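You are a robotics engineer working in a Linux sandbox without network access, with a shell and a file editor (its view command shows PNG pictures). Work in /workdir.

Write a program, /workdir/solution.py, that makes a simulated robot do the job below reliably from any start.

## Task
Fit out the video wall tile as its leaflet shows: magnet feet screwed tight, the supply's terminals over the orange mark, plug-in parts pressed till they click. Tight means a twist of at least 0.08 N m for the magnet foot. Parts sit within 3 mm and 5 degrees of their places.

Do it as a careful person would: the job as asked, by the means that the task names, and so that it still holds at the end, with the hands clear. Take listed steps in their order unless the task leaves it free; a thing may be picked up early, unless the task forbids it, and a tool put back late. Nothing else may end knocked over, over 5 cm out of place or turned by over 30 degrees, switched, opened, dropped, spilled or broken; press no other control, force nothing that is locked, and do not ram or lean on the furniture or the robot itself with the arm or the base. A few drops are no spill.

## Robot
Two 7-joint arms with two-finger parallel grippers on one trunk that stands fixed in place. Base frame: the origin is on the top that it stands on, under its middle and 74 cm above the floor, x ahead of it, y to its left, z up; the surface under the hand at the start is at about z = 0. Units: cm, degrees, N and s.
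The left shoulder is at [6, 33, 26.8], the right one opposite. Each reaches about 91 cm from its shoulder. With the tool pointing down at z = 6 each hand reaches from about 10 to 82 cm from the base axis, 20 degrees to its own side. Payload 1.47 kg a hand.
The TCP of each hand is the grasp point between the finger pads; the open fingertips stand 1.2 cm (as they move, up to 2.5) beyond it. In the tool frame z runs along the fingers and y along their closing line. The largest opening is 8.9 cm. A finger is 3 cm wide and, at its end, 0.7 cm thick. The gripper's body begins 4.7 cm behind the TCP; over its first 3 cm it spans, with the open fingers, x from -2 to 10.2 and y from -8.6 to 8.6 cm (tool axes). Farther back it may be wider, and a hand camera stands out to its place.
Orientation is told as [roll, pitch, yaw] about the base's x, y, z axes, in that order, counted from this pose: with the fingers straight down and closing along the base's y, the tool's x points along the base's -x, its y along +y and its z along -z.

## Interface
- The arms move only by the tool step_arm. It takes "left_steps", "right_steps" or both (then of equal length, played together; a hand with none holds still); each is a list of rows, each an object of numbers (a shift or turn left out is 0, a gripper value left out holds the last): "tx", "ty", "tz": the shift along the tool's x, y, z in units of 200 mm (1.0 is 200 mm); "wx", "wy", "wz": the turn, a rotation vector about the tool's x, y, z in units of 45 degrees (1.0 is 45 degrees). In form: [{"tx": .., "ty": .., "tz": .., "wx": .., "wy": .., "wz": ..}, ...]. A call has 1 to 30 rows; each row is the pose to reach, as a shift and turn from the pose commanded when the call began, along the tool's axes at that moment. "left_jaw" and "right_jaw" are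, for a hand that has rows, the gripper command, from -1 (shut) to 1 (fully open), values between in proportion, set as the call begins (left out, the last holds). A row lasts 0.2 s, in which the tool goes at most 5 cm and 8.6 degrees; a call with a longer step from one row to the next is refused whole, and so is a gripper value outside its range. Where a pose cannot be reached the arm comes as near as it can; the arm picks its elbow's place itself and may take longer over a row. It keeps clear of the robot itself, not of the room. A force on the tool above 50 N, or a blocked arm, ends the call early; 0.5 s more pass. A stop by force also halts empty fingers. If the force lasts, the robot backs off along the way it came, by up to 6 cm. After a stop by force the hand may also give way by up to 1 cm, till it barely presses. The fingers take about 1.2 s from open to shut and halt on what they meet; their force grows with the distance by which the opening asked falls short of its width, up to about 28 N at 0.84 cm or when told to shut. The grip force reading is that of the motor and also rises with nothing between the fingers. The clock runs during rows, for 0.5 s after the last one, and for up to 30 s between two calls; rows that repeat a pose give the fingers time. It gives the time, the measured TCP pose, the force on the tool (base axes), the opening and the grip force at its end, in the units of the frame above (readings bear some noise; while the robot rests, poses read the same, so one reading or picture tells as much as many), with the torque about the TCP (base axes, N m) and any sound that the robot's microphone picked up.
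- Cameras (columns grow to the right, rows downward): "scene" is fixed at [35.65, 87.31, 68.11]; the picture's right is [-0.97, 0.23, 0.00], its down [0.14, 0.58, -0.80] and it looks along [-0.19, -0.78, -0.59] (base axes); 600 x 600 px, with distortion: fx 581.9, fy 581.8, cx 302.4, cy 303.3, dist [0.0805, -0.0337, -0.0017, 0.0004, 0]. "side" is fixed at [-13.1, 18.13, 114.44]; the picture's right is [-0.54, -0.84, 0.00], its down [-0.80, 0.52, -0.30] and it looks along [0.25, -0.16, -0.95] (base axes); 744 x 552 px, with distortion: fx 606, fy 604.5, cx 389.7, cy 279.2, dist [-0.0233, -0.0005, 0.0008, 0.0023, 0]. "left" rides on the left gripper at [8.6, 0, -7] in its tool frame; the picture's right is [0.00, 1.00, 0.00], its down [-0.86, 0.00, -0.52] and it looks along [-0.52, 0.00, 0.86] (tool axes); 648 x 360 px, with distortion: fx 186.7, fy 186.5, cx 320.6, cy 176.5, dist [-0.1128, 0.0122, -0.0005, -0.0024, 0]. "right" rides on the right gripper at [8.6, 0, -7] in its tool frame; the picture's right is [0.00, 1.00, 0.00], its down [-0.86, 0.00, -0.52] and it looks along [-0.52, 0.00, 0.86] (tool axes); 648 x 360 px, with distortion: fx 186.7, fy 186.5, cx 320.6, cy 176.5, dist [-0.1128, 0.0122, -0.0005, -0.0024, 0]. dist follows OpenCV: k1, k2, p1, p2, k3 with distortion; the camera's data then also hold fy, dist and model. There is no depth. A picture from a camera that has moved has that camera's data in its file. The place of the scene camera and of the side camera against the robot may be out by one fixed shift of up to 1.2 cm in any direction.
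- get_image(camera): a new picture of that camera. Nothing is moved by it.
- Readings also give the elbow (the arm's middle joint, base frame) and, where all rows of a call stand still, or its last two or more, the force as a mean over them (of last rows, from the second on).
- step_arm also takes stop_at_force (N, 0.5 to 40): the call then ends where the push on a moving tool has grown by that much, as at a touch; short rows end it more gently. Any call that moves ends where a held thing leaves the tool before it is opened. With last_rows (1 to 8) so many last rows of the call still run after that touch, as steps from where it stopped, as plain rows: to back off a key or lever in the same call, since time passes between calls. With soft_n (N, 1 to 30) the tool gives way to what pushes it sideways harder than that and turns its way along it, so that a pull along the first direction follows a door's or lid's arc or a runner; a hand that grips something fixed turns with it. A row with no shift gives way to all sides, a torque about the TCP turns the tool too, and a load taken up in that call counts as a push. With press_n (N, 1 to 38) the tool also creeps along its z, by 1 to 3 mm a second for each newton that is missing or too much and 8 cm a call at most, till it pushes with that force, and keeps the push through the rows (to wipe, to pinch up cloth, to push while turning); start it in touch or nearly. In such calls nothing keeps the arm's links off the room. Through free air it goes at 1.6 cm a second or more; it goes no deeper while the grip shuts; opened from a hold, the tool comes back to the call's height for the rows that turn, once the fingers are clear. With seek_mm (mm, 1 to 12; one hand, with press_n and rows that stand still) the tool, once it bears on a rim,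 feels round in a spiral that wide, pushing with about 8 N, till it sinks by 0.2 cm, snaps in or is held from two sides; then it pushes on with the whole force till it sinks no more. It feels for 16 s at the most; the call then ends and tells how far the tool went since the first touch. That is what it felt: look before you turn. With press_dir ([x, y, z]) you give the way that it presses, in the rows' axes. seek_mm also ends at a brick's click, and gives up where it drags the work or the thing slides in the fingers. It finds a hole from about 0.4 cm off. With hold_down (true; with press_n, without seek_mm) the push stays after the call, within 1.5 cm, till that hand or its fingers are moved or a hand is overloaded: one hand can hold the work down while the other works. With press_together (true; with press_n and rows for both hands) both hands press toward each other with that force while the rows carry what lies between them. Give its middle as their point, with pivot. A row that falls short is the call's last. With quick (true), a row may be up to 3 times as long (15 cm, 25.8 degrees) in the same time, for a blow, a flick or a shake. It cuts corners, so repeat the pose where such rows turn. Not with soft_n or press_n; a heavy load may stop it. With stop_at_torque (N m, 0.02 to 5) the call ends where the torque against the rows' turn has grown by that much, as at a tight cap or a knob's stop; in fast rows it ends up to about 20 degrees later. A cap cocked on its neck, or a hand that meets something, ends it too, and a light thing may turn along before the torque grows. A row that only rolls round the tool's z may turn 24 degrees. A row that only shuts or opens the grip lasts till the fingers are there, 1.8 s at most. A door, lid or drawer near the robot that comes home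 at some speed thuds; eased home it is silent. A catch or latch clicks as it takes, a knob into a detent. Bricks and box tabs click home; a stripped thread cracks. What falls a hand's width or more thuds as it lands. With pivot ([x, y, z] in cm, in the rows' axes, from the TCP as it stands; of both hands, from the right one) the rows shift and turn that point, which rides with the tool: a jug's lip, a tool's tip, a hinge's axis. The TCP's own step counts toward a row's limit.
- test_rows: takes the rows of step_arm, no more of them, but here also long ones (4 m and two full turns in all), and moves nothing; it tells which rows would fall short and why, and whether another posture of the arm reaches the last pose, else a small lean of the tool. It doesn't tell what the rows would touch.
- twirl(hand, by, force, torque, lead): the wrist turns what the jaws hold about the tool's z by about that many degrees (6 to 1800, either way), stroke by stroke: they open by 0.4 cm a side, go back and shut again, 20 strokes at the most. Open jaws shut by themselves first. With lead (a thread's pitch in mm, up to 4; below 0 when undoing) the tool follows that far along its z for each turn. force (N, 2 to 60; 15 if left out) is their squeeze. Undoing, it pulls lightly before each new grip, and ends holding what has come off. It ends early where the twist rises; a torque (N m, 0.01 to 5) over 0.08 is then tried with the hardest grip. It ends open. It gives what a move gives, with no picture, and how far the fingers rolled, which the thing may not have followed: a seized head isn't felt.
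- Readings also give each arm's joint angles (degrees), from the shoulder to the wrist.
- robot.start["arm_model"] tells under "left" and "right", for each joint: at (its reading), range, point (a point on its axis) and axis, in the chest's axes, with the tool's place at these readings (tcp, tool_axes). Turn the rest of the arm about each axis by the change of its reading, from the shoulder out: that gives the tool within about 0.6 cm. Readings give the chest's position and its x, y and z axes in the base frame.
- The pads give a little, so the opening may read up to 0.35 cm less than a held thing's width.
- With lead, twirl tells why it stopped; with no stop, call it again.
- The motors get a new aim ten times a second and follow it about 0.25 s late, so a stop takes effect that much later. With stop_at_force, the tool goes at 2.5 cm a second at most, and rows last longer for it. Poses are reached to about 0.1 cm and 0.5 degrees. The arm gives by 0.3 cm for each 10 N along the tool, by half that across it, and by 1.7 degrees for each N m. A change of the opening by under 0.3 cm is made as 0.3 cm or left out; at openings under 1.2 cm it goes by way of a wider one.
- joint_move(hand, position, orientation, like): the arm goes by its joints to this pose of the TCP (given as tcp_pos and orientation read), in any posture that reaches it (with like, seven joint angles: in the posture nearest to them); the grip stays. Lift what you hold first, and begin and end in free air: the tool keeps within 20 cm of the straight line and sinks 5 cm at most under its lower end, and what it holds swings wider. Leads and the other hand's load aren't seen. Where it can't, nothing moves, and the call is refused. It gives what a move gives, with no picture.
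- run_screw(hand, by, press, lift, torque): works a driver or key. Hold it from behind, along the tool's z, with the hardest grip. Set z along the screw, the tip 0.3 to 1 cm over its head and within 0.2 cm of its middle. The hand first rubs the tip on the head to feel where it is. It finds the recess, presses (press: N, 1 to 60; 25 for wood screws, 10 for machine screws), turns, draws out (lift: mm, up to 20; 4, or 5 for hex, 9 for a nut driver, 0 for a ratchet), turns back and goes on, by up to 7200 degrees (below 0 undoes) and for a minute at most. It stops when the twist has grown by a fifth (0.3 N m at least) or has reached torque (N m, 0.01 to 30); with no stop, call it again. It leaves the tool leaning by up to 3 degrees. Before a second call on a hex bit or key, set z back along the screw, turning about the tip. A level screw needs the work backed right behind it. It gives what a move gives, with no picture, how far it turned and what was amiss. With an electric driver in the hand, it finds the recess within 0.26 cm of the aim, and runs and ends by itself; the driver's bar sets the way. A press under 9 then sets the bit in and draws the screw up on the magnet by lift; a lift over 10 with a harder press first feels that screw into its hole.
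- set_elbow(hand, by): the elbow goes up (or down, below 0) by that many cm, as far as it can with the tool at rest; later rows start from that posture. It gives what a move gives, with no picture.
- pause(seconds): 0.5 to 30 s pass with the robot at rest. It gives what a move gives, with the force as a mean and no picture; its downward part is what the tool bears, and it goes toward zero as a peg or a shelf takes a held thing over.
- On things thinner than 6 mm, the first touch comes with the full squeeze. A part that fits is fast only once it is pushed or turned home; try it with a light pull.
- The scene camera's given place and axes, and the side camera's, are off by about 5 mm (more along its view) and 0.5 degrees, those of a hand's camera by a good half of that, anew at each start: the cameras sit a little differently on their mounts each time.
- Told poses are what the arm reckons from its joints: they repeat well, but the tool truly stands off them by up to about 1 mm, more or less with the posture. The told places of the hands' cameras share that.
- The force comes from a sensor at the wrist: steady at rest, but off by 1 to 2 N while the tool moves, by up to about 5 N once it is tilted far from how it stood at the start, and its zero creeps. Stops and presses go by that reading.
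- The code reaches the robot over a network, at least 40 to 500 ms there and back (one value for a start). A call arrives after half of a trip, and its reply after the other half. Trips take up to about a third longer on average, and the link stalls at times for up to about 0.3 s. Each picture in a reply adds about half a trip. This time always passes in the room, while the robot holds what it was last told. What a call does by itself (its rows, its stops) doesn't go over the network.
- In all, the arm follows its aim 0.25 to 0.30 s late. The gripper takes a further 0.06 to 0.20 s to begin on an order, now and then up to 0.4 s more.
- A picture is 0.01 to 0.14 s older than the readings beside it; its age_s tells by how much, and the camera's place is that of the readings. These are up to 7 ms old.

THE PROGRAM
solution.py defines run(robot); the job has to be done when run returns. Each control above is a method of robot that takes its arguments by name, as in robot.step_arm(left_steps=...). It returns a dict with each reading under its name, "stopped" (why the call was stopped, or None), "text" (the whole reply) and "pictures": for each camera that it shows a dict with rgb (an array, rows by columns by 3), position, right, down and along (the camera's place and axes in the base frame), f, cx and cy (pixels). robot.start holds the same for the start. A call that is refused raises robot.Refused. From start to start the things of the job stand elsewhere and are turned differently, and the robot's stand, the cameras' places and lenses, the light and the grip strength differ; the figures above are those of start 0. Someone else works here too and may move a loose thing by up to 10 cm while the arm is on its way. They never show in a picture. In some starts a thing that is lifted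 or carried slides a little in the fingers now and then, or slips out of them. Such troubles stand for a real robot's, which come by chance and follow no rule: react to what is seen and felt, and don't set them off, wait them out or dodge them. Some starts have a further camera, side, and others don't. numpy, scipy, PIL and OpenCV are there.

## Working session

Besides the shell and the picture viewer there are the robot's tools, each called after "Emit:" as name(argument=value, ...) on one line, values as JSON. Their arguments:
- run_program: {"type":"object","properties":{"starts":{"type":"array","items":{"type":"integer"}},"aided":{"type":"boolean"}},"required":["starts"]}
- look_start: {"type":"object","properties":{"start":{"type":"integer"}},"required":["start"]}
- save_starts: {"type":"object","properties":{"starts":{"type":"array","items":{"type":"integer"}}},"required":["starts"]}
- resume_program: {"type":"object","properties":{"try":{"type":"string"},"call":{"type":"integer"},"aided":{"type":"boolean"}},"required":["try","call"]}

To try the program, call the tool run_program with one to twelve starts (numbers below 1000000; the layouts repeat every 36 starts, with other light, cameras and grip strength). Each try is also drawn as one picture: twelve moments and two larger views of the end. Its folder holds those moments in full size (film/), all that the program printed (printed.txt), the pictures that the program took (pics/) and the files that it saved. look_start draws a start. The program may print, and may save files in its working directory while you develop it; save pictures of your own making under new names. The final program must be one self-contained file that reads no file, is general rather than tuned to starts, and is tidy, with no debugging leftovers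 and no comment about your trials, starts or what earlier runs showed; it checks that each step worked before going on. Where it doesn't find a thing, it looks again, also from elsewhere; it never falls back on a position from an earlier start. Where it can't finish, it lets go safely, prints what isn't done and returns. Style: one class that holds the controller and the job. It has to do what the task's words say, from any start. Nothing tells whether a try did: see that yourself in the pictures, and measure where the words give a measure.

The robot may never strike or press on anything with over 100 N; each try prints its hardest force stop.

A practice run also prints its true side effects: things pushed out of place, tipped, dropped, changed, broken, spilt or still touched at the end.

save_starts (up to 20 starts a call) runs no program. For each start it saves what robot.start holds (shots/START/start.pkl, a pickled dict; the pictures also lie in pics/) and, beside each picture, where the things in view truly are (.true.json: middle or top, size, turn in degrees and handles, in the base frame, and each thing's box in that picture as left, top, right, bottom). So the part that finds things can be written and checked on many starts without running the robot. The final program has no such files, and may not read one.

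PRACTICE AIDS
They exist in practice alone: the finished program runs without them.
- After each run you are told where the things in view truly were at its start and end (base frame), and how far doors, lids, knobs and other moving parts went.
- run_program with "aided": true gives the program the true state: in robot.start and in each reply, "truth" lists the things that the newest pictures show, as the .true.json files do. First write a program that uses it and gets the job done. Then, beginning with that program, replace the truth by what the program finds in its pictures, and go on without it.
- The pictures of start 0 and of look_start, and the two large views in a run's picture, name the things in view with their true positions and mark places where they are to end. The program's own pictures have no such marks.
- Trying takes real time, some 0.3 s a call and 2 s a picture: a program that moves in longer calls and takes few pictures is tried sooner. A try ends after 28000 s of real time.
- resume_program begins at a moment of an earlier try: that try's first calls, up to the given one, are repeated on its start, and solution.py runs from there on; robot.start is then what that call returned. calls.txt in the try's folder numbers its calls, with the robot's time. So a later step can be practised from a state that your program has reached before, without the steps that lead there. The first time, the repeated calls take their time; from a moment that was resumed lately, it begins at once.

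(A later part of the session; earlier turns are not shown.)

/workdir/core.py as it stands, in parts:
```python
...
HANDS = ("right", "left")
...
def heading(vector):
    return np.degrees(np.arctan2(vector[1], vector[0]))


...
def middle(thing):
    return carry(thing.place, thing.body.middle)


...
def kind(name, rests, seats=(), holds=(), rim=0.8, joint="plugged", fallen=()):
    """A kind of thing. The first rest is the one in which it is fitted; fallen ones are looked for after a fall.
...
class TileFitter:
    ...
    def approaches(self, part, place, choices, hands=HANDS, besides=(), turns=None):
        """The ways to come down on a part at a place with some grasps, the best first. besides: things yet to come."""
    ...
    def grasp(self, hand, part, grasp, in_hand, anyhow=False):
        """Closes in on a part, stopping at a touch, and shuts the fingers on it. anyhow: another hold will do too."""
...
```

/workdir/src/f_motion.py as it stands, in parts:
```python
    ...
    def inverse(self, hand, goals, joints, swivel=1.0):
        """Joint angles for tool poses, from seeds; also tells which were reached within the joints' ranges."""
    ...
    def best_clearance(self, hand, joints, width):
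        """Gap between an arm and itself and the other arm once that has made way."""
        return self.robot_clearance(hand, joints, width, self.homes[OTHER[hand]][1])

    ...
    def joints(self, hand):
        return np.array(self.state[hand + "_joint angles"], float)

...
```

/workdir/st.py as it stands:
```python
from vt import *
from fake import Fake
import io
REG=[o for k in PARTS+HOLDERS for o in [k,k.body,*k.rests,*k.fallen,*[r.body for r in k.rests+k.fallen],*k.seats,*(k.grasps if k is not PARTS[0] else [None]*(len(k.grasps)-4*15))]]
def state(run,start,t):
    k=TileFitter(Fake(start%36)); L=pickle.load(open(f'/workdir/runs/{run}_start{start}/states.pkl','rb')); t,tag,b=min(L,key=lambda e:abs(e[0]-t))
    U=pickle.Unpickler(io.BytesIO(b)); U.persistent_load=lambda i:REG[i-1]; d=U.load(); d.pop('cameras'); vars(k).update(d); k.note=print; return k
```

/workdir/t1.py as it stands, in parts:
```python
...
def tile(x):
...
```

```bash
cd /workdir; cat src/c_things.py
```

```text
# ---------------------------------------------------------------------- the things of the job

def resting(body, turn=np.eye(3), period=360):
    """A way to rest on level ground, and how that looks from above. The look repeats after period degrees."""
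    corners = body.corners @ turn.T
    low, high = corners.min(0), corners.max(0)
    place = pose((*-(turn @ body.core.mean(0))[:2], -low[2]), turn)
    length = np.linalg.norm((high - low)[:2])
    scale = int(np.clip(round(18 / length), 2, 4))
    return Record(body=body, pose=place, period=period, scale=scale, height=0.8 * (high - low)[2], kind=None,
                  picture=top_view(body, place, scale, 0.6), yaws=np.arange(0, period or 1, 10 if length > 9 else 15 if length > 4 else 30))


def grasps(use, width, tips, along=(0, 0, -1), closing=(0, 1, 0), cost=0.0):
    """Tool poses in a part's frame, with the camera to either side.

    The fingertips stand at one of the points tips, and the fingers point along a direction. use says what the
    grasp is good for: to fit the part, to give it to the other hand, or only to move it.
    """
    turn = axes(np.cross(closing, along), along)
    return [Record(use=use, width=width, cost=cost + 0.5 * ((rank + 1) // 2) ** 2,
                   pose=pose(tip, turn @ rot("z", flip)) @ pose((0, 0, -tip_depth(width))))
            for rank, tip in enumerate(np.reshape(tips, (-1, 3))) for flip in (0, 180)]


def awkward(grasp):
    """Other forms of a grasp for tight places: with an end of the fingertips, and leaning about that end."""
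    to_tips = pose((0, 0, tip_depth(grasp.width)))
    return [Record(use="move", width=grasp.width, cost=grasp.cost + extra,
                   pose=grasp.pose @ to_tips @ pose((-overlap * side, 0, 0)) @ pose(turn=rot("y", side * lean))
                   @ pose((1.5 * side, 0, 0)) @ inv(to_tips))
            for overlap, extra, leans in ((0.45, 0.5, (0, 12, 23, 34, 45)), (0.2, 4, (0, 12)))
            for side in (-1, 1) for lean in leans]


def prods(turn, rear, crest):
    """Poses of the shut hand, turned a given way, to move a part along x: behind its rear, and on its crest.

    Behind it, the fingertips stand near the ground, or high enough to pass over the tile's rim or its sockets.
    """
    balls = finger_spheres(0)
    centres = balls[:, :3] @ turn.T
    under = centres[:, 2] - balls[:, 3]
    under, lowest = under - under.min(), under.min()
    tip = np.r_[centres[under < 0.2, :2].mean(0), lowest]
    places = [("drag", 7 + abs(side), crest - tip + (0, side, 0)) for side in (0, -0.4, 0.4)]
    for level in (0.25, 0.68, 1.08):
        pushing = under < crest[2] - level - 0.25
        if pushing.any():
            front = (centres[:, 0] + balls[:, 3])[under < crest[2] - level].max()
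            places += [("push", level + abs(side), (rear - 0.4 - front, side - tip[1], level - lowest))
                       for side in (0, -0.7, 0.7)]
    return [Record(use=use, width=0, cost=cost, pose=pose(place, turn)) for use, cost, place in places]


def kind(name, rests, seats=(), holds=(), rim=0.8, joint="plugged", fallen=()):
    """A kind of thing. The first rest is the one in which it is fitted; fallen ones are looked for after a fall.

    Seats are in the tile's frame and lie rim below the top of their sockets.
    """
    body, period = rests[0].body, rests[0].period
    low, high = body.corners.min(0), body.corners.max(0)
    half = (high - low) / 2
    radius = max(half[2], 0.9)
    spread = [np.linspace(-1, 1, int(np.ceil(side / radius))) * max(side - 0.7 * radius, 0) for side in half[:2]]
    made = Record(name=name, rests=rests, fallen=list(fallen), body=body, rim=rim, joint=joint,
                  seats=[flat(*seat) for seat in seats],
                  grasps=list(holds) + [other for grasp in holds if grasp.use == "move" for other in awkward(grasp)],
                  turns=np.array([flat(0, 0, 0, yaw) for yaw in range(0, 360, period or 15)]),
                  balls=np.array([(x, y, half[2], 1.2 * radius) for x, y in itertools.product(*spread)]))
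    for rest in rests + made.fallen:
        rest.kind = made
    return made


# Where a hand waits before it comes down, empty and with a part, and before it closes in on a part in the other hand.
HOVER, LOW_HOVER = pose((0, 0, -6)), pose((0, 0, -3.5))
STAND_OFF = (pose((-4, 0, -6)), pose((0.5, 0, -2.5)))
# The axis of a foot that is carried aslant: three steps of lean, each to twelve sides.
LEANS = np.array([rot("z", yaw) @ rot("y", angle) @ (0, 0, 1) for angle in (20, 40, 60) for yaw in range(0, 360, 30)])
# How the shut hand may be turned to push or drag a part.
PRODS = [lean @ rot("z", yaw) @ DOWN for yaw in range(0, 360, 90)
         for lean in [np.eye(3)] + [rot(axis, angle) for axis in "xy" for angle in (-45, -22, 22, 45)]]
# Spots round the tile, in its frame, from which the whole table is seen.
SPOTS = ((3, -7), (3, 7), (21, 36), (-2, 36), (-25, 36), (-25, 12), (-25, -12), (-25, -36), (-2, -36), (21, -36))
MOUNT = pose((8.6, 0, -7), axes((0, 1, 0), (-0.5175, 0, 0.8557)))
OPEN_PADS = shape(slab("black", 1.45, 0.375, -2.95, 1.06, both(0, 4.845)),
                  slab(None, 1.55, 0.4, -3.2, 0.5, both(0, 5.5)), slab(None, 1.7, 3.2, -7, -2.5, both(0, 7.7)))

# The tile's frame lies on the table under its middle; x runs from the power sockets to the pins' sockets.
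TILE = shape(
    slab("grey", 12.2, 12.2, 0, 2.4),
    slab("grey", 1, 1, 2.4, 3.39, mirrored(10.1, 10.1)), slab("silver", 1, 1, 3.39, 3.4, mirrored(10.1, 10.1)),
    drum("black", 0.21, 3.4, 3.41, mirrored(10.1, 10.1)),
    slab("yellow", 0.92, 0.92, 2.4, 3.4, both(10.6, 5.2)), drum("black", 0.32, 3.4, 3.41, both(10.6, 5.2)),
    slab("grey", 1, 1, 2.4, 3.4, both(7, 4.4)), slab("black", 0.51, 0.51, 3.4, 3.41, both(6.97, 4.39)),
    slab("white", 2.12, 5.24, 2.98, 2.99, (1.4, 0)), slab("black", 1.61, 0.2, 2.99, 3, both(1.4, 4)),
    slab("grey", 1.8, 0.9, 2.4, 3.4, both(0, 10.15)), slab("black", 1.25, 0.51, 3.4, 3.41, both(0, 10.15)),
    slab("grey", 2.45, 0.2, 2.4, 3.6, both(1.4, 5.8)), slab("grey", 2.6, 0.15, 2.4, 3.4, both(-5.2, 7.25)),
    slab("grey", 0.15, 1.85, 2.4, 3.4, both(-2.8, 5.35) + both(-7.6, 5.35)),
    slab("orange", 1.93, 0.63, 2.4, 2.43, (-5.2, -6.1)), slab("blue", 1.52, 1.52, 2.4, 3.4, (-10.2, 4.6)),
    slab("white", 1.52, 1.52, 3.39, 3.4, (-10.2, -4.6)), drum("dark", 0.91, 3.4, 3.41, (-10.2, -4.6)),
    slab(None, 0.2, 12.5, 0, 3, mirrored(12.3, 0)), slab(None, 12.5, 0.2, 0, 3, mirrored(0, 12.3)),
    slab(None, 13.75, 13.75, 0, 1), spacing=0.4)
TILE_REST = resting(TILE)
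FIXTURE = shape(slab("silver", 13.75, 13.75, 0, 1), slab("grey", 0.2, 12.55, 0, 3, mirrored(12.35, 0)),
                slab("grey", 12.55, 0.2, 0, 3, mirrored(0, 12.35)), slab("silver", 0.55, 2, 0, 2.2, mirrored(13.2, 10.5)),
                slab("silver", 2, 0.55, 0, 2.2, mirrored(10.5, 13.2)), spacing=9)
# The leaflet leans away from the tile; its frame lies in the middle of its lower edge, with z up along its face.
LEAFLET = shape(slab("white", 0.15, 21, 0, 30.5, (0.15, 0)), spacing=1.0)
LEAFLET_STAND = shape(slab("silver", 9.6, 21, 0, 0.2, (9.7, 0)), spacing=9)
LEAFLET_LEAN = pose((0, 0, 0.1), rot("y", 30))
HOLDERS = (
    kind("magnet holder", [resting(shape(
        slab("white", 4.87, 8.08, 0, 1.3), drum("dark", 0.3, 1.3, 1.31, mirrored(2.7, 5.57) + mirrored(2.7, 0))), period=180)]),
    kind("lock holder", [resting(shape(
        slab("white", 5.85, 6.85, 0, 1.3), slab("grey", 1.25, 0.5, 1.3, 1.31, both(-2.58, 3.28)),
        slab("grey", 0.5, 0.5, 1.3, 1.31, both(3.56, 4.4))))]))

# A part's frame lies under its middle as it is fitted, with x along its length.
SIDE, OVER = rot("x", 90), rot("x", 180)
X, Y, Z = np.eye(3)
FOOT = shape(drum("grey", 0.2, 0, 0.7), drum("silver", 0.98, 0.7, 0.71), drum("steel", 0.98, 0.71, 2.28),
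             drum("silver", 0.98, 2.28, 2.29), drum("dark", 0.68, 2.29, 2.3))
LYING_FOOT = shape(drum("dark", 0.2, 0, 0.7), drum("dark", 0.98, 0.7, 0.71), drum("silver", 0.98, 0.71, 2.29),
                   drum("black", 0.68, 2.29, 2.3))
BOARD = shape(slab("green", 5.4, 2.3, 0.6, 0.8), slab("dark", 3.3, 1.74, 0.8, 1.3),
              slab("black", 2.44, 0.17, 1.3, 1.31, both(0, 1.19)), slab("silver", 0.7, 1.74, 0.8, 1.7, mirrored(4.55, 0)),
              slab("gold", 0.15, 1.5, 0, 0.6, mirrored(4, 0)))
CARD = shape(slab("blue", 3.4, 1.8, 0.52, 0.7), slab("silver", 1.55, 1.5, 0.7, 1.53),
             slab("dark", 0.53, 0.66, 0.7, 0.8, mirrored(2.48, 0)), slab("gold", 2.3, 0.12, 0, 0.52, both(0, 1.19)))
COVER = shape(slab("yellow", 6.45, 2.9, 0, 3))
SUPPLY = shape(slab("steel", 7.02, 2.22, 0, 2.39), slab("white", 7.02, 2.22, 2.39, 2.4),
               slab("orange", 0.66, 1.98, 2.4, 2.9, (6.14, 0)))
INLET, OUTLET = (shape(drum(colour, 0.85, 0, 0.8), drum(colour, 1.3, 0.8, 2.78), drum("dark", 0.9, 2.78, 2.79),
                       drum(colour, 0.5, 2.79, 2.8)) for colour in ("blue", "white"))
LOCK = shape(slab("red", 2.65, 0.8, 0.8, 2.08), slab("silver", 1.22, 0.48, 0, 0.8))
PIN = shape(drum("gold", 0.27, 0, 0.8), drum("gold", 0.62, 0.8, 2.1), drum("gold", 0.62, 2.1, 2.9, taper=0.42))
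HANDLE = shape(slab("orange", 5.05, 0.7, 2.85, 4.17), slab("orange", 0.62, 0.68, 0.8, 2.85, mirrored(4.43, 0)),
               slab("silver", 0.48, 0.48, 0, 0.8, mirrored(4.4, 0)))


def along_length(height, *offsets):
    return [(x, 0, height) for x in dict.fromkeys([0] + [side * offset for offset in offsets for side in (1, -1)])]


def from_above(width, height, slide=0.0, *ends):
    """The grasps of an upright part: in its middle or a little to either side, and to move it, at its ends too."""
    return grasps("fit", width, along_length(height, slide)) + grasps("move", width, along_length(height, *ends))


def from_below(width, height, x=0.0, closing=Y):
    """The grasps of a part that lies upside down; they leave its top to the other hand."""
    return grasps("give", width, along_length(height, x)[-2:], Z, closing)


def plug(name, body, y):
    return kind(name, [resting(body, period=0)], [(-10.2, y, 2.6, 0)],
                from_above(2.6, 1.2) + from_below(1.7, 0.65) + grasps("give", 1.7, (0, -0.8, -0.98), -Y, X)
                + grasps("move", 2.6, (0, -0.9, 1.8), -Y, X), fallen=[resting(body, SIDE), resting(body, OVER, 0)])


# The parts in the leaflet's order.
PARTS = (
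    kind("magnet foot", [resting(FOOT, period=0), resting(LYING_FOOT, SIDE)],
         [(*place, 2.7, 0) for place in mirrored(10.1, 10.1)],
         from_above(1.96, 1.1) + grasps("fit", 1.96, (0, 0, 1.45), cost=1.5) + from_below(0.4, 0.58) + grasps("give", 1.96, (0, -0.7, -0.35), -Y, X)
         + grasps("move", 1.96, (0, -0.7, 1.5), -Y, X) + grasps("move", 2.3, (0, -0.7, 1.15), -Y, Z)
         + grasps("move", 1.6, [(0, 0.28, 1.5), (0, 0.52, 1.5)], -Y, Z, 1) + grasps("move", 1.96, (0, 0, 1.9), Z), 0.7, "screwed",
         [resting(FOOT, OVER, 0), resting(FOOT, rot("x", 42))]),
    kind("hub board", [resting(BOARD, period=180)], [(1.4, 0, 2.47, 90)],
         from_above(4.6, 0.25, 1.5, 3.8) + grasps("move", 3.48, along_length(0.95, 4.55)[1:]) + from_below(4.6, 1.3, 3.6), 0.52, fallen=[resting(BOARD, OVER, 180)]),
    kind("receiving card", [resting(CARD, period=180)], [(1.4, 0, 3.25, 90)],
         from_above(3.0, 0.82) + grasps("move", 6.8, (0, 0, 0.2), -Z, X) + from_below(6.8, 1.2, closing=X)
         + grasps("move", 3.6, (0, 0, 1.2), Z), 0.53, fallen=[resting(CARD, OVER, 180)]),
    kind("hub cover", [resting(COVER, period=180)], [(1.4, 0, 2.4, 90)],
         from_above(5.8, 1.3, 1.5, 3.8) + from_below(5.8, 1.7, 3.8)
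         + grasps("give", 3.0, [(x, 0, 1.5) for x in (-5.2, 5.2)], -Y, Z), 1.2, "laid",
         [resting(COVER, OVER, 180), resting(COVER, SIDE, 180)]),
    kind("power supply", [resting(SUPPLY)], [(-5.2, 0, 2.4, -90)],
         from_above(4.4, 1.2, 1.2, 3, 4.6) + from_below(4.4, 1.7, 3.5)
         + [grasp for side in (-Y, Y) for grasp in grasps("give", 2.4, [(x, 0, 1.2) for x in (-3.5, 3.5)], side, Z)],
         1.0, "laid", [resting(SUPPLY, turn) for turn in (OVER, SIDE, SIDE.T)]),
    plug("power inlet", INLET, 4.6),
    plug("power outlet", OUTLET, -4.6),
    kind("side lock", [resting(LOCK, period=180), resting(LOCK, SIDE)], [(0, side * 10.15, 2.6, 0) for side in (-1, 1)],
         from_above(1.6, 1.0) + from_below(5.3, 1.7, closing=X)
         + grasps("give", 5.3, [(0, -0.55, 0.5), (0, -0.55, 1.4)], -Y, X) + grasps("move", 5.3, (0, -0.55, 1.4), -Y, X)
         + grasps("move", 2.08, (0, -0.55, 1.04), -Y, Z) + grasps("move", 1.6, (0, 0, 1.7), Z),
         fallen=[resting(LOCK, OVER, 180)]),
    kind("locating pin", [resting(PIN, period=0), resting(PIN, SIDE)], [(10.6, side * 5.2, 2.6, 0) for side in (-1, 1)],
         from_above(1.24, 1.0) + grasps("give", 0.54, (0, -0.42, -1), -Y, X)
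         + grasps("move", 1.24, (0, -0.42, 1.45), -Y, X) + grasps("move", 2.9, (0, -0.42, 1.45), -Y, Z)),
    kind("carrying handle", [resting(HANDLE, period=180), resting(HANDLE, SIDE)], [(6.97, 0, 2.6, 90)],
         from_above(1.4, 2.7) + from_below(1.36, 2.4, 4.43)
         + grasps("give", 1.24, [(x, -0.48, 1.1) for x in (-4.43, 4.43)], -Y, X)
         + grasps("move", 1.32, [(x, -0.48, 3.51) for x in (0, -2, 2)], -Y, Z)
         + grasps("move", 1.24, [(x, -0.48, 1.1) for x in (-4.43, 4.43)], -Y, X), fallen=[resting(HANDLE, OVER, 180)]))
```

```bash
cd /workdir; grep -n "fall short" -r runs/072_start165/log.txt | cut -c1-600 | head; grep -n "test_rows" runs/072_start165/calls.txt | head -40 | cut -c1-200; awk '/^\[1096\]/,/^\[1112\]/' runs/072_start165/log.txt | cut -c1-420; cat dev.py | head -120
```

```text
58:58 119.8 s test_rows
75:75 147.0 s test_rows
107:107 346.7 s test_rows
123:123 376.9 s test_rows
150:150 559.6 s test_rows
174:174 601.7 s test_rows
208:208 816.7 s test_rows
225:225 844.3 s test_rows
252:252 1033.1 s test_rows
264:264 1052.0 s test_rows
299:299 1108.5 s test_rows
311:311 1136.5 s test_rows
323:323 1164.3 s test_rows
338:338 1198.5 s test_rows
351:351 1249.9 s test_rows
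433:433 1407.8 s test_rows
451:451 1449.8 s test_rows
476:476 1509.6 s test_rows
489:489 1561.3 s test_rows
543:543 1683.0 s test_rows
558:558 1715.8 s test_rows
570:570 1741.6 s test_rows
584:584 1776.3 s test_rows
599:599 1831.3 s test_rows
682:682 1999.9 s test_rows
700:700 2052.8 s test_rows
733:733 2139.1 s test_rows
784:784 2260.7 s test_rows
820:820 2347.0 s test_rows
837:837 2391.1 s test_rows
[1096] pic 35 examine l
[1096] measured 0 [ 16.4  -34.28   0.76] [1.59 1.59 0.86]  0.0
[1108] receiving card: the arm cannot come down there
[1108] sidestep left 2.2 3.91
[1111] -- receiving card
[1118] pic 36 examine l
[1124] pic 37 examine l
[1124] measured 0 [ 16.4  -34.27   0.75] [1.58 1.57 0.85]  0.0
[1136] receiving card: the arm cannot come down there
[1136] sidestep left 3.52 3.9
[1139] -- receiving card
[1146] pic 38 examine l
[1152] pic 39 examine l
[1152] measured 0 [ 16.39 -34.26   0.72] [1.59 1.58 0.77]  0.0
[1164] receiving card: the arm cannot come down there
[1164] -- receiving card
[1173] pic 40 examine l
[1179] pic 41 examine l
[1179] measured 0 [ 16.4  -34.29   0.76] [1.53 1.25 0.68]  0.0
[1198] receiving card: the arm cannot come down there
[1198] -- receiving card
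[1204] pic 42 examine r
[1212] pic 43 examine r
[1212] measured 0 [ 16.42 -34.3    0.77] [1.38 1.1  0.56]  0.0
[1212] shove left push [ -7.   -12.12   0.  ] -14.12 [ 0.  0. -1.]
[1260]   > step_arm l stop_at_force=8 tcp [ 18.95 -31.31   2.8 ] F [-0.1  0.3  0.4] mean None M [-0.07 -0.01  0.  ] w 0.0 |  {'left hand out of reach, approached as far as the arm can': "row 5 (row 5: the arm would meet the robot's body; short by 0.5 cm and 0.0 degrees)"}
[1261] shoved [-0.83 -1.46  0.37]
[1262]   > step_arm l tcp [ 19.09 -31.05   7.29] F [0.  0.3 0. ] mean None M [-0.07 -0.01  0.  ] w 0.0 |  {'left hand out of reach, approached as far as the arm can': 'row 3 (row 3: the arm would meet the other arm; short by 0.4 cm and 0.0 degrees)'}
[1262] receiving card: the fingers had no room to take it
[1262] sidestep right 3.04 1.4
[1269] sidestep left 0.69 3.73
[1271] -- receiving card
[1289] pic 44 see_again r
[1295] pic 45 see_again r
[1305] pic 46 see_again r
[1310] pic 47 see_again r
[1315] pic 48 see_again r
[1327] pic 49 see_again r
[1340] pic 50 see_again r
[1352] pic 51 see_again r
[1363] pic 52 see_again r
[1370] pic 53 see_again r
[1370] traced [ 15.3  -35.6    0.8    1.14] [ 19.8  -33.1    0.8    0.67]
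[1370] receiving card: it had to be searched for
[1370] -- receiving card
[1373] pic 54 examine r
[1381] pic 55 examine r
[1381] measured 0 [ 15.73 -35.58   0.77] [1.38 1.12 0.61]  0.0
[1408] receiving card: the arm cannot come down there
[1408] sidestep left 1.95 3.3
[1410] -- receiving card
[1420] pic 56 examine l
[1427] pic 57 examine l
[1427] measured 0 [ 15.69 -35.52   0.76] [1.64 1.63 0.87]  0.0
[1450] receiving card: the arm cannot come down there
[1450] sidestep right 2.81 3.93
[1452] -- receiving card
[1465] pic 58 examine l
[1471] pic 59 examine l
[1471] measured 0 [ 20.25 -33.63   0.77] [0.44 0.25 0.23]  0.0
[1471] receiving card: it is not where it was thought to be
[1471] sidestep left 3.23 3.94
[1477] -- receiving card
[1481] pic 60 examine l
[1488] pic 61 examine l
[1488] measured 0 [ 15.69 -35.52   0.76] [1.62 1.61 0.87]  0.0
[1509] receiving card: the arm cannot come down there
[1509] -- receiving card
[1516] pic 62 examine r
[1524] pic 63 examine r
[1524] measured 0 [ 15.74 -35.58   0.76] [1.39 1.11 0.61]  0.0
[1524] shove left push [ -6.   -10.39   0.  ] -14.56 [-0.19 -0.32 -0.93]
[1572]   > step_arm l stop_at_force=8 tcp [ 17.52 -32.55   2.99] F [-0.1  1.  -0.4] mean None M [-0.17  0.02  0.03] w 0.0 |  {'left hand out of reach, approached as far as the arm can': "row 8 (row 8: the arm would meet the robot's body; short by 0.4 cm and 0.0 degrees)"}
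[1573] shoved [-1.36 -2.28  0.43]
[1574] receiving card: the fingers had no room to take it
[1574] sidestep left 2.71 3.99
[1577] -- receiving card
[1582] pic 64 survey l
[1586] pic 65 survey l
[1590] pic 66 survey l
[1593] pic 67 survey l
[1598] pic 68 survey l
[1604] pic 69 survey l
[1607] pic 70 survey l
[1620] pic 71 survey r
[1623] pic 72 survey r
[1628] pic 73 survey r
[1628] receiving card: it had to be searched for
[1628] -- receiving card
[1652] pic 74 examine r
[1660] pic 75 examine r
[1660] measured 0 [ 15.36 -36.41   0.77] [1.38 1.1  0.86]  0.0
[1683] receiving card: the arm cannot come down there
[1683] sidestep left 3.49 3.95
[1685] -- receiving card
[1700] pic 76 examine l
[1704] pic 77 examine l
[1704] measured 0 [ 15.31 -36.38   0.77] [1.67 1.67 0.87]  0.0
[1716] receiving card: the arm cannot come down there
[1716] sidestep left 3.47 3.94
[1718] -- receiving card
[1724] pic 78 examine l
[1727] pic 79 examine l
[1727] measured 0 [ 15.33 -36.36   0.81] [1.68 1.67 0.87]  0.0
[1741] receiving card: the arm cannot come down there
[1741] sidestep left 2.4 3.93
[1744] -- receiving card
[1751] pic 80 examine l
[1755] pic 81 examine l
[1755] measured 0 [ 15.32 -36.39   0.77] [1.7  1.38 0.86]  0.0
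[1776] receiving card: the arm cannot come down there
[1776] sidestep right 3.39 3.95
[1779] -- receiving card
[1785] pic 82 examine r
[1793] pic 83 examine r
[1793] measured 0 [ 15.36 -36.42   0.76] [1.38 1.1  0.87]  0.0
[1793] shove left push [-11.    19.05   0.  ] -12.96 [-0.32 -0.19 -0.93]
[1841]   > step_arm l stop_at_force=8 tcp [ 16.95 -37.56   3.23] F [-0.8  0.7  0.1] mean None M [-0.1  -0.1   0.07] w 0.0 | stopped in row 5 (left hand): changed by as much as was asked {'left hand out of reach, approached as far as the arm can': "row 5 (row 5: the arm would meet the robot's body; short by 0.6 cm and 0.0 degrees)"}
[1842] shoved [-0.53  1.98  0.54]
[1844] receiving card: the fingers had no room to take it
[1844] sidestep left 3.29 3.84
[1846] -- receiving card
[1866] pic 84 see_again r
[1870] pic 85 see_again r
[1881] pic 86 see_again r
[1886] pic 87 see_again r
[1891] pic 88 see_again r
[1905] pic 89 see_again r
[1917] pic 90 see_again r
[1931] pic 91 see_again r
[1942] pic 92 see_again r
[1949] pic 93 see_again r
[1949] traced [ 14.8  -33.1    0.8    1.13] [ 15.8  -28.1    0.8    0.72]
[1949] receiving card: it had to be searched for
[1949] -- receiving card
[1953] pic 94 examine r
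[1963] pic 95 examine r
[1963] measured 0 [ 14.76 -33.28   0.77] [1.45 1.17 0.85]  0.0
[1963] shove left push [-9.   15.59  0.  ] -13.49 [-0.32 -0.19 -0.93]
[2010]   > step_arm l stop_at_force=8 tcp [ 16.71 -35.55   3.17] F [-0.2  0.9 -0.2] mean None M [-0.14  0.    0.05] w 0.0 |  {'left hand out of reach, approached as far as the arm can': "row 5 (row 5: the arm would meet the robot's body; short by 0.6 cm and 0.0 degrees)"}
[2011] shoved [-1.17  2.08  0.43]
[2013] receiving card: the fingers had no room to take it
[2013] sidestep left 2.59 3.94
[2015] -- receiving card
[2022] pic 96 examine l
[2026] pic 97 examine l
[2026] measured 0 [ 14.47 -32.61   0.8 ] [1.6  1.6  1.05]  0.0
[2026] shove left push [ -9.   -15.59   0.  ] -13.4 [-0.32  0.19 -0.93]
[2062]   > step_arm l stop_at_force=8 tcp [ 16.6  -29.92   3.16] F [-0.6  0.6 -0.4] mean None M [-0.09 -0.05  0.02] w 0.0 |  {'left hand out of reach, approached as far as the arm can': "row 5 (row 5: the arm would meet the robot's body; short by 0.7 cm and 0.0 degrees)"}
[2063] shoved [-1.08 -1.82  0.38]
[2064] receiving card: the fingers had no room to take it
[2064] sidestep left 2.49 3.76
[2067] -- receiving card
[2076] pic 98 examine l
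[2080] pic 99 examine l
[2080] measured 0 [ 12.3  -34.65   0.76] [0.55 0.45 0.4 ]  0.0
[2080] receiving card: it is not where it was thought to be
[2080] sidestep left 2.09 3.85
[2087] -- receiving card
[2090] pic 100 examine l
[2095] pic 101 examine l
[2095] measured 0 [ 15.46 -27.31   0.75] [0.32 0.23 0.23]  0.0
[2095] receiving card: it is not where it was thought to be
[2095] sidestep left 3.9 3.95
[2102] -- receiving card
[2105] pic 102 examine l
[2111] pic 103 examine l
[2111] measured 0 [ 14.45 -32.59   0.74] [1.6  1.6  0.99]  0.0
[2111] shove left push [ -9.   -15.59   0.  ] -13.2 [-0.19 -0.32 -0.93]
[2148]   > step_arm l stop_at_force=8 tcp [ 15.34 -29.7    3.13] F [0.  0.9 0.5] mean None M [-0.08  0.03  0.01] w 0.0 |  {'left hand out of reach, approached as far as the arm can': "row 6 (row 6: the arm would meet the robot's body; short by 0.3 cm and 0.0 degrees)"}
[2150] shoved [-1.61 -2.8   0.42]
[2151] receiving card: the fingers had no room to take it
[2151] sidestep left 2.42 3.96
[2154] -- receiving card
[2159] pic 104 survey l
[2164] pic 105 survey l
[2169] pic 106 survey l
[2174] pic 107 survey l
[2177] pic 108 survey l
[2181] pic 109 survey l
[2186] pic 110 survey l
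[2190] pic 111 survey l
[2194] pic 112 survey l
[2194] receiving card: it had to be searched for
[2194] -- receiving card
[2221] pic 113 examine l
[2227] pic 114 examine l
[2227] measured 0 [ 14.2  -33.37   0.77] [1.6  1.6  0.82]  0.0
[2227] shove right push [-9.   15.59  0.  ] -12.19 [-0.19  0.32 -0.93]
[2270]   > step_arm r stop_at_force=8 tcp [ 16.21 -36.76   3.15] F [ 0.1 -0.2  0.3] mean None M [ 0.    0.04 -0.02] w 0.0 | stopped in row 6 (right hand): changed by as much as was asked {'right hand out of reach, approached as far as the arm can': "row 6 (row 6: the arm would meet the robot's body; short by 0.5 cm and 0.0 degrees)"}
[2271] shoved [-1.12  1.88  0.41]
[2272] receiving card: the fingers had no room to take it
[2272] sidestep right 3.38 3.97
[2275] -- receiving card
[2290] pic 115 examine l
[2295] pic 116 examine l
[2295] measured 0 [ 12.67 -31.25   0.76] [0.49 0.38 0.33]  0.0
[2295] receiving card: it is not where it was thought to be
[2295] sidestep left 2.34 3.5
[2301] -- receiving card
[2307] pic 117 examine l
[2313] pic 118 examine l
[2313] measured 0 [ 14.61 -21.8    2.79] [0.3  0.26 0.26] TILTED 43.98
[2313] receiving card: it is not where it was thought to be
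[2313] -- receiving card
[2321] pic 119 examine l
[2327] pic 120 examine l
[2327] measured 0 [ 14.13 -32.5    0.78] [1.6  1.6  0.72]  0.0
[2327] shove left push [ -9.   -15.59   0.  ] -11.88 [-0.35 -0.61 -0.71]
[2357]   > step_arm l stop_at_force=8 tcp [ 16.44 -30.47   3.36] F [1.  1.5 0.7] mean None M [-0.14  0.08  0.01] w 0.0 | stopped in row 7 (left hand): changed by as much as was asked {'left hand out of reach, approached as far as the arm can': "row 7 (row 7: the arm would meet the robot's body; short by 0.5 cm and 0.0 degrees)"}
[2358] shoved [-1.22 -2.76  0.64]
[2359] receiving card: the fingers had no room to take it
[2359] -- receiving card
[2365] pic 121 examine l
[2369] pic 122 examine l
[2369] measured 0 [ 12.67 -35.05   0.77] [0.68 0.52 0.52]  0.0
[2369] shove left push [-13.86  -8.     0.  ] -14.85 [-0.32 -0.19 -0.93]
[2402] shoved [-0.65 -0.75  0.71]
[2403] receiving card: the fingers had no room to take it
[2403] -- receiving card
[2422] pic 123 see_again r
[2427] pic 124 see_again r
[2437] pic 125 see_again r
[2442] pic 126 see_again r
[2447] pic 127 see_again r
[2458] pic 128 see_again r
[2471] pic 129 see_again r
[2485] pic 130 see_again r
[2496] pic 131 see_again r
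[2503] pic 132 see_again r
[2503] traced [ 14.3 -28.6   0.8   0.7] [ 18.3  -35.1    0.8    0.63]
[2503] receiving card: it had to be searched for
[2503] gave up on the receiving card
[2511] not fitted: receiving card (1), hub cover (1), power supply (1), power inlet (1), power outlet (1), side lock (2), locating pin (2), carrying handle (1)
import pickle,io,time as _time
REG=[o for k in PARTS+HOLDERS for o in [k,k.body,*k.rests,*k.fallen,*[r.body for r in k.rests+k.fallen],*k.seats,*(k.grasps if k is not PARTS[0] else [None]*(len(k.grasps)-4*15))]]
IDS={id(o):i+1 for i,o in enumerate(REG) if o is not None}
np.set_printoptions(precision=2,suppress=True,linewidth=170)
class Dev(TileFitter):
    def __init__(s,robot):
        s.pics=[]; s.np=0; super().__init__(robot)
    def snap(s,cam,tag=''):
        r=s.robot.get_image(camera=cam); p=r['pictures'][cam]
        s.dump_pics(); s.np+=1; s.pics.append(dict(p,tag=tag,cam=cam,truth=r.get('truth'),rd={k:v for k,v in s.state.items() if k not in('pictures','truth')}))
        return p
    tag=''
    def log(s,*w):
        with open('log.txt','a') as f: print(f"[{s.state['time']:.0f}]",*w,file=f)
    def note(s,*w):
        s.log(*[np.round(x,2) if isinstance(x,(float,np.floating,tuple)) else x for x in w])
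    def take_picture(s,h):
        import sys
        f=sys._getframe(2); tag=f.f_code.co_name
        if tag in('look_at',): tag=f.f_back.f_code.co_name
        s.call('pause',seconds=.5); p=s.snap(h,tag)
        s.pics[-1].update(mount=s.cameras[h].mount,gain=s.cameras[h].gain,tile=s.tile,leaflet=s.leaflet,held={a:(b.kind.name,b.in_hand) for a,b in s.held.items() if b},fitted=[(t.kind.name,t.place) for t in s.fitted],holders=[(t.kind.name,t.place) for t in s.holders])
        s.log('pic',s.np-1,tag,h[0])
        for a,b in s.held.items():
            T=[t for t in s.pics[-1]['truth'] or [] if b and t['name']==b.kind.name]
            if T:
                E=s.tool(a)@b.in_hand; c=carry(E,b.body.middle); t=min(T,key=lambda t:np.linalg.norm(t['centre']-c))
                s.note('TRUE',a,(t['centre']-c)@s.tool(a)[:3,:3],'tilt',t['tilt'],np.degrees(np.arccos(min(1,E[2,2]))))
        return p['rgb']
    verbose=False
    def call(s,name,**a):
        try: r=super().call(name,**a)
        except Setback:
            s.log('  LOST in',name,[s.tool(h)[:3,3] for h in HANDS],s.state['stopped'],s.state.get('heard')); raise
        extra={k:v for k,v in r.items() if not k.startswith(('left_','right_','chest','stop')) and 'joints allow' not in k and 'head pan' not in k and k not in('time','text','pictures','truth')}
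        if r['stopped'] and 'as was asked' not in r['stopped'] and name!='twirl' or s.verbose or set(extra)-{'fingers rolled','strokes'} and extra.get('heard')!='snap':
            h=a.get('hand') or ('left' if 'left_steps' in a else 'right')
            s.log('  >',name,h[0],*[f'{k}={v}' for k,v in a.items() if not k.endswith('steps') and k not in('hand','like','position','orientation')],'tcp',s.tool(h)[:3,3],'F',s.force(h),'mean',r.get(h+'_mean force'),'M',np.array(r[h+'_moment']),'w',s.width(h),'|',(r['stopped'] or '').split('; the commanded')[0].replace('the force on the tool ',''),extra or '')
        return r
    states=[]
    def keep(s,tag):
        f=io.BytesIO(); P=pickle.Pickler(f); P.persistent_id=lambda o:IDS.get(id(o))
        for t in s.loose+s.fitted+s.holders+[b for b in s.held.values() if b]: t.view=None
        P.dump({k:getattr(s,k) for k in('slipped_at','searches','tile','leaflet','holders','loose','fitted','held','upset','phantoms','misses','failed','setbacks')}|{'cameras':{h:Record(**{**vars(c),'frames':[c.frames[0][:1,:1]]*8 if c.frames else [],'table':[]}) for h,c in s.cameras.items()}})
        s.states.append((s.state['time'],tag,f.getvalue()))
    def restore(s,run,at=None):
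        L=pickle.load(open(f'/workdir/runs/{run}/states.pkl','rb')); t,tag,b=min(L,key=lambda e:abs(e[0]-(at or s.state['time'])))
        U=pickle.Unpickler(io.BytesIO(b)); U.persistent_load=lambda i:REG[i-1]; C=s.cameras; vars(s).update(U.load()); [setattr(s.cameras[h],'optics',C[h].optics) for h in HANDS]; s.log('restored',t,tag)
    def advance(s,made):
        s.keep('advance'); s.log('--',made.name); return super().advance(made)
    def install(s,h):
        s.keep('install'); return super().install(h)
    def dump(s):
        pickle.dump(s.states,open('states.pkl','wb')); s.dump_pics()
    def dump_pics(s):
        with open('pics.pkl','ab') as f:
            for p in s.pics: pickle.dump(dict(p,rgb=cv2.imencode('.png',p['rgb'])[1]),f)
        s.pics=[]
    def goto(s,h,T,margin=0):
        q,ok=s.postures(h,T)
        c=s.clearance(h,q,s.obstacles())[0]
        if not ok[0] or c<margin: raise RuntimeError(('skip',h,T[:3,3],ok,c,q))
        r=s.travel(h,q[0],T)
        if not r: raise RuntimeError(('travel failed',h,T[:3,3]))
        return r
def down(x,y,z,yaw=0,pitch=0): return pose((x,y,z),rot('z',yaw)@rot('y',pitch)@DOWN)
```

```bash
cd /workdir; sed -n 96,112p src/f_motion.py; cat > t80.py <<'E'
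from st import *
k=state('072',165,1111)
k.failed={h:[] for h in HANDS}; k.setbacks=0
p=max([t for t in k.loose if t.kind.name=='receiving card'],key=lambda t:t.like)
print(p.place[:3,3],heading(p.place[:3,0]), 'tile',k.tile[:3,3],heading(k.tile[:3,0]))
for t in k.loose+k.holders:
    d=np.linalg.norm(middle(t)-middle(p))
    if d<16: print(t.kind.name,middle(t),heading(t.place[:3,0]).round())
for h in HANDS:
    W=k.approaches(p,p.place,p.kind.grasps,[h])
    print(h,len(W))
    for w in W[:12]:
        T=p.place@w.pose; low=k.inverse(h,T,[w.joints])[0]
        print('  ',w.grasp.use,w.grasp.width,round(w.cost,1),T[:3,3],'z',T[:3,2],'x',T[:3,0],w.joints.round(),k.best_clearance(h,np.vstack([low,w.joints]),4),k.best_clearance(h,np.vstack([low,w.joints]),w.opening))
E
python3 t80.py; ls runs/072_start165 runs/072_start165/film
```

```text
        joints = np.abs(np.atleast_2d(joints))
        return (np.maximum(joints[:, 6] - 125, 0) / 35 + np.maximum(joints[:, 3] - 160, 0) / 10
                + np.interp(joints[:, 3], (25, 42, 55), (5, 0.65, 0)) + np.maximum(30 - joints[:, 5], 0) / 15
                + joints[:, 2] / 90 + np.clip(joints[:, 4] - 90, 0, 40) / 40 + np.maximum(joints[:, 4] - 150, 0) / 15)

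    def failures_near(self, hand, joints):
        """For each posture, how often a step has failed in one like it; less so if the hand was rolled another way."""
        near = [np.abs(joints - failed) < 9 for failed in self.failed[hand]]
        return sum(0.7 * alike.all(-1) + 0.3 * alike[..., :6].all(-1) for alike in near)

    # ------------------------------------------------------------------ clearance

    def hand_spheres(self, hand, width=None):
        """Spheres in the tool frame of the gripper at an opening, or else of it as it is and of what it holds."""
        balls = [finger_spheres(self.width(hand) if width is None else width), HAND_BODY + (0, 0, 0, 0.4)]
        part = self.held[hand] if width is None else None
        if part is not None:
[ 16.4  -34.28   0.  ] 24.760181188204115 tile [36.48  1.19  0.  ] 0.08647296768387466
receiving card [ 16.4  -34.28   0.76] 25.0
power outlet [ 16.06 -22.2    1.4 ] -1.0
right 10
   move 3.0 5.3 [ 17.45 -33.8    3.64] z [-0.64 -0.3  -0.71] x [ 0.64  0.3  -0.71] [ 13.  -4.   1. 154.  -7.  75.  -5.] [0.77 4.72] [0.71 4.71]
   move 3.0 5.3 [ 17.45 -33.8    3.64] z [-0.64 -0.3  -0.71] x [ 0.64  0.3  -0.71] [ 13.  -4.   1. 154.  -7.  75.  -5.] [0.77 4.72] [0.71 4.71]
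   move 3.0 6.3 [ 16.95 -34.03   3.72] z [-0.51 -0.23 -0.83] x [ 0.75  0.35 -0.56] [ 11. -22.   1. 165.  -7.  71.  -8.] [0.5  3.55] [0.45 3.51]
   move 3.0 6.3 [ 16.95 -34.03   3.72] z [-0.51 -0.23 -0.83] x [ 0.75  0.35 -0.56] [ 11. -22.   1. 165.  -7.  71.  -8.] [0.5  3.55] [0.45 3.51]
   move 3.0 7.9 [ 16.44 -34.26   3.7 ] z [-0.35 -0.16 -0.92] x [ 0.84  0.39 -0.39] [ 111.  -47.  -82.  157.  137.  -68. -133.] [0.11 2.29] [0.05 2.22]
   move 3.0 7.9 [ 16.44 -34.26   3.7 ] z [-0.35 -0.16 -0.92] x [ 0.84  0.39 -0.39] [ 111.  -47.  -82.  157.  137.  -68. -133.] [0.11 2.29] [0.05 2.22]
   move 6.8 9.5 [ 16.7  -34.93   2.59] z [-0.3   0.64 -0.71] x [-0.3   0.64  0.71] [  66. -100.  -91.  145.  128.  -91.   99.] [-0.02  2.69] [-1.07  2.18]
   move 6.8 9.5 [ 16.7  -34.93   2.59] z [-0.3   0.64 -0.71] x [-0.3   0.64  0.71] [  66. -100.  -91.  145.  128.  -91.   99.] [-0.02  2.69] [-1.07  2.18]
   move 6.8 9.8 [ 16.51 -34.51   2.6 ] z [-0.23  0.51 -0.83] x [ 0.35 -0.75 -0.56] [ 65. -80. -87. 153. 131. -76. -83.] [-0.25  1.83] [-1.46  1.13]
   move 6.8 9.8 [ 16.51 -34.51   2.6 ] z [-0.23  0.51 -0.83] x [ 0.35 -0.75 -0.56] [ 65. -80. -87. 153. 131. -76. -83.] [-0.25  1.83] [-1.46  1.13]
left 8
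   move 3.0 5.0 [ 17.45 -33.8    3.64] z [-0.64 -0.3  -0.71] x [ 0.64  0.3  -0.71] [64. 51. -1. 73. 51. 67. 63.] [0.77 4.72] [0.71 4.71]
   move 3.0 5.0 [ 17.45 -33.8    3.64] z [-0.64 -0.3  -0.71] x [ 0.64  0.3  -0.71] [64. 51. -1. 73. 51. 67. 63.] [0.77 4.72] [0.71 4.71]
   move 3.0 5.0 [ 17.45 -33.8    3.64] z [-0.64 -0.3  -0.71] x [-0.64 -0.3   0.71] [  64.   51.   -1.   73.   51.   67. -117.] [0.77 4.72] [0.71 4.71]
   move 3.0 5.0 [ 17.45 -33.8    3.64] z [-0.64 -0.3  -0.71] x [-0.64 -0.3   0.71] [  64.   51.   -1.   73.   51.   67. -117.] [0.77 4.72] [0.71 4.71]
   move 3.0 5.0 [ 16.95 -34.03   3.72] z [-0.51 -0.23 -0.83] x [ 0.75  0.35 -0.56] [68. 48. -1. 75. 40. 62. 72.] [0.5  3.55] [0.45 3.51]
   move 3.0 5.0 [ 16.95 -34.03   3.72] z [-0.51 -0.23 -0.83] x [ 0.75  0.35 -0.56] [68. 48. -1. 75. 40. 62. 72.] [0.5  3.55] [0.45 3.51]
   move 3.0 5.6 [ 16.44 -34.26   3.7 ] z [-0.35 -0.16 -0.92] x [ 0.84  0.39 -0.39] [73. 47. -0. 74. 27. 59. 83.] [0.11 2.29] [0.05 2.22]
   move 3.0 5.6 [ 16.44 -34.26   3.7 ] z [-0.35 -0.16 -0.92] x [ 0.84  0.39 -0.39] [73. 47. -0. 74. 27. 59. 83.] [0.11 2.29] [0.05 2.22]
runs/072_start165:
calls.txt
film
film.png
log.txt
pics
pics.pkl
printed.txt
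solution.py
states.pkl

runs/072_start165/film:
00_0s.png
01_36s.png
02_93s.png
03_143s.png
04_331s.png
05_539s.png
06_808s.png
07_1118s.png
08_1549s.png
09_1831s.png
10_2156s.png
11_2511s.png
```

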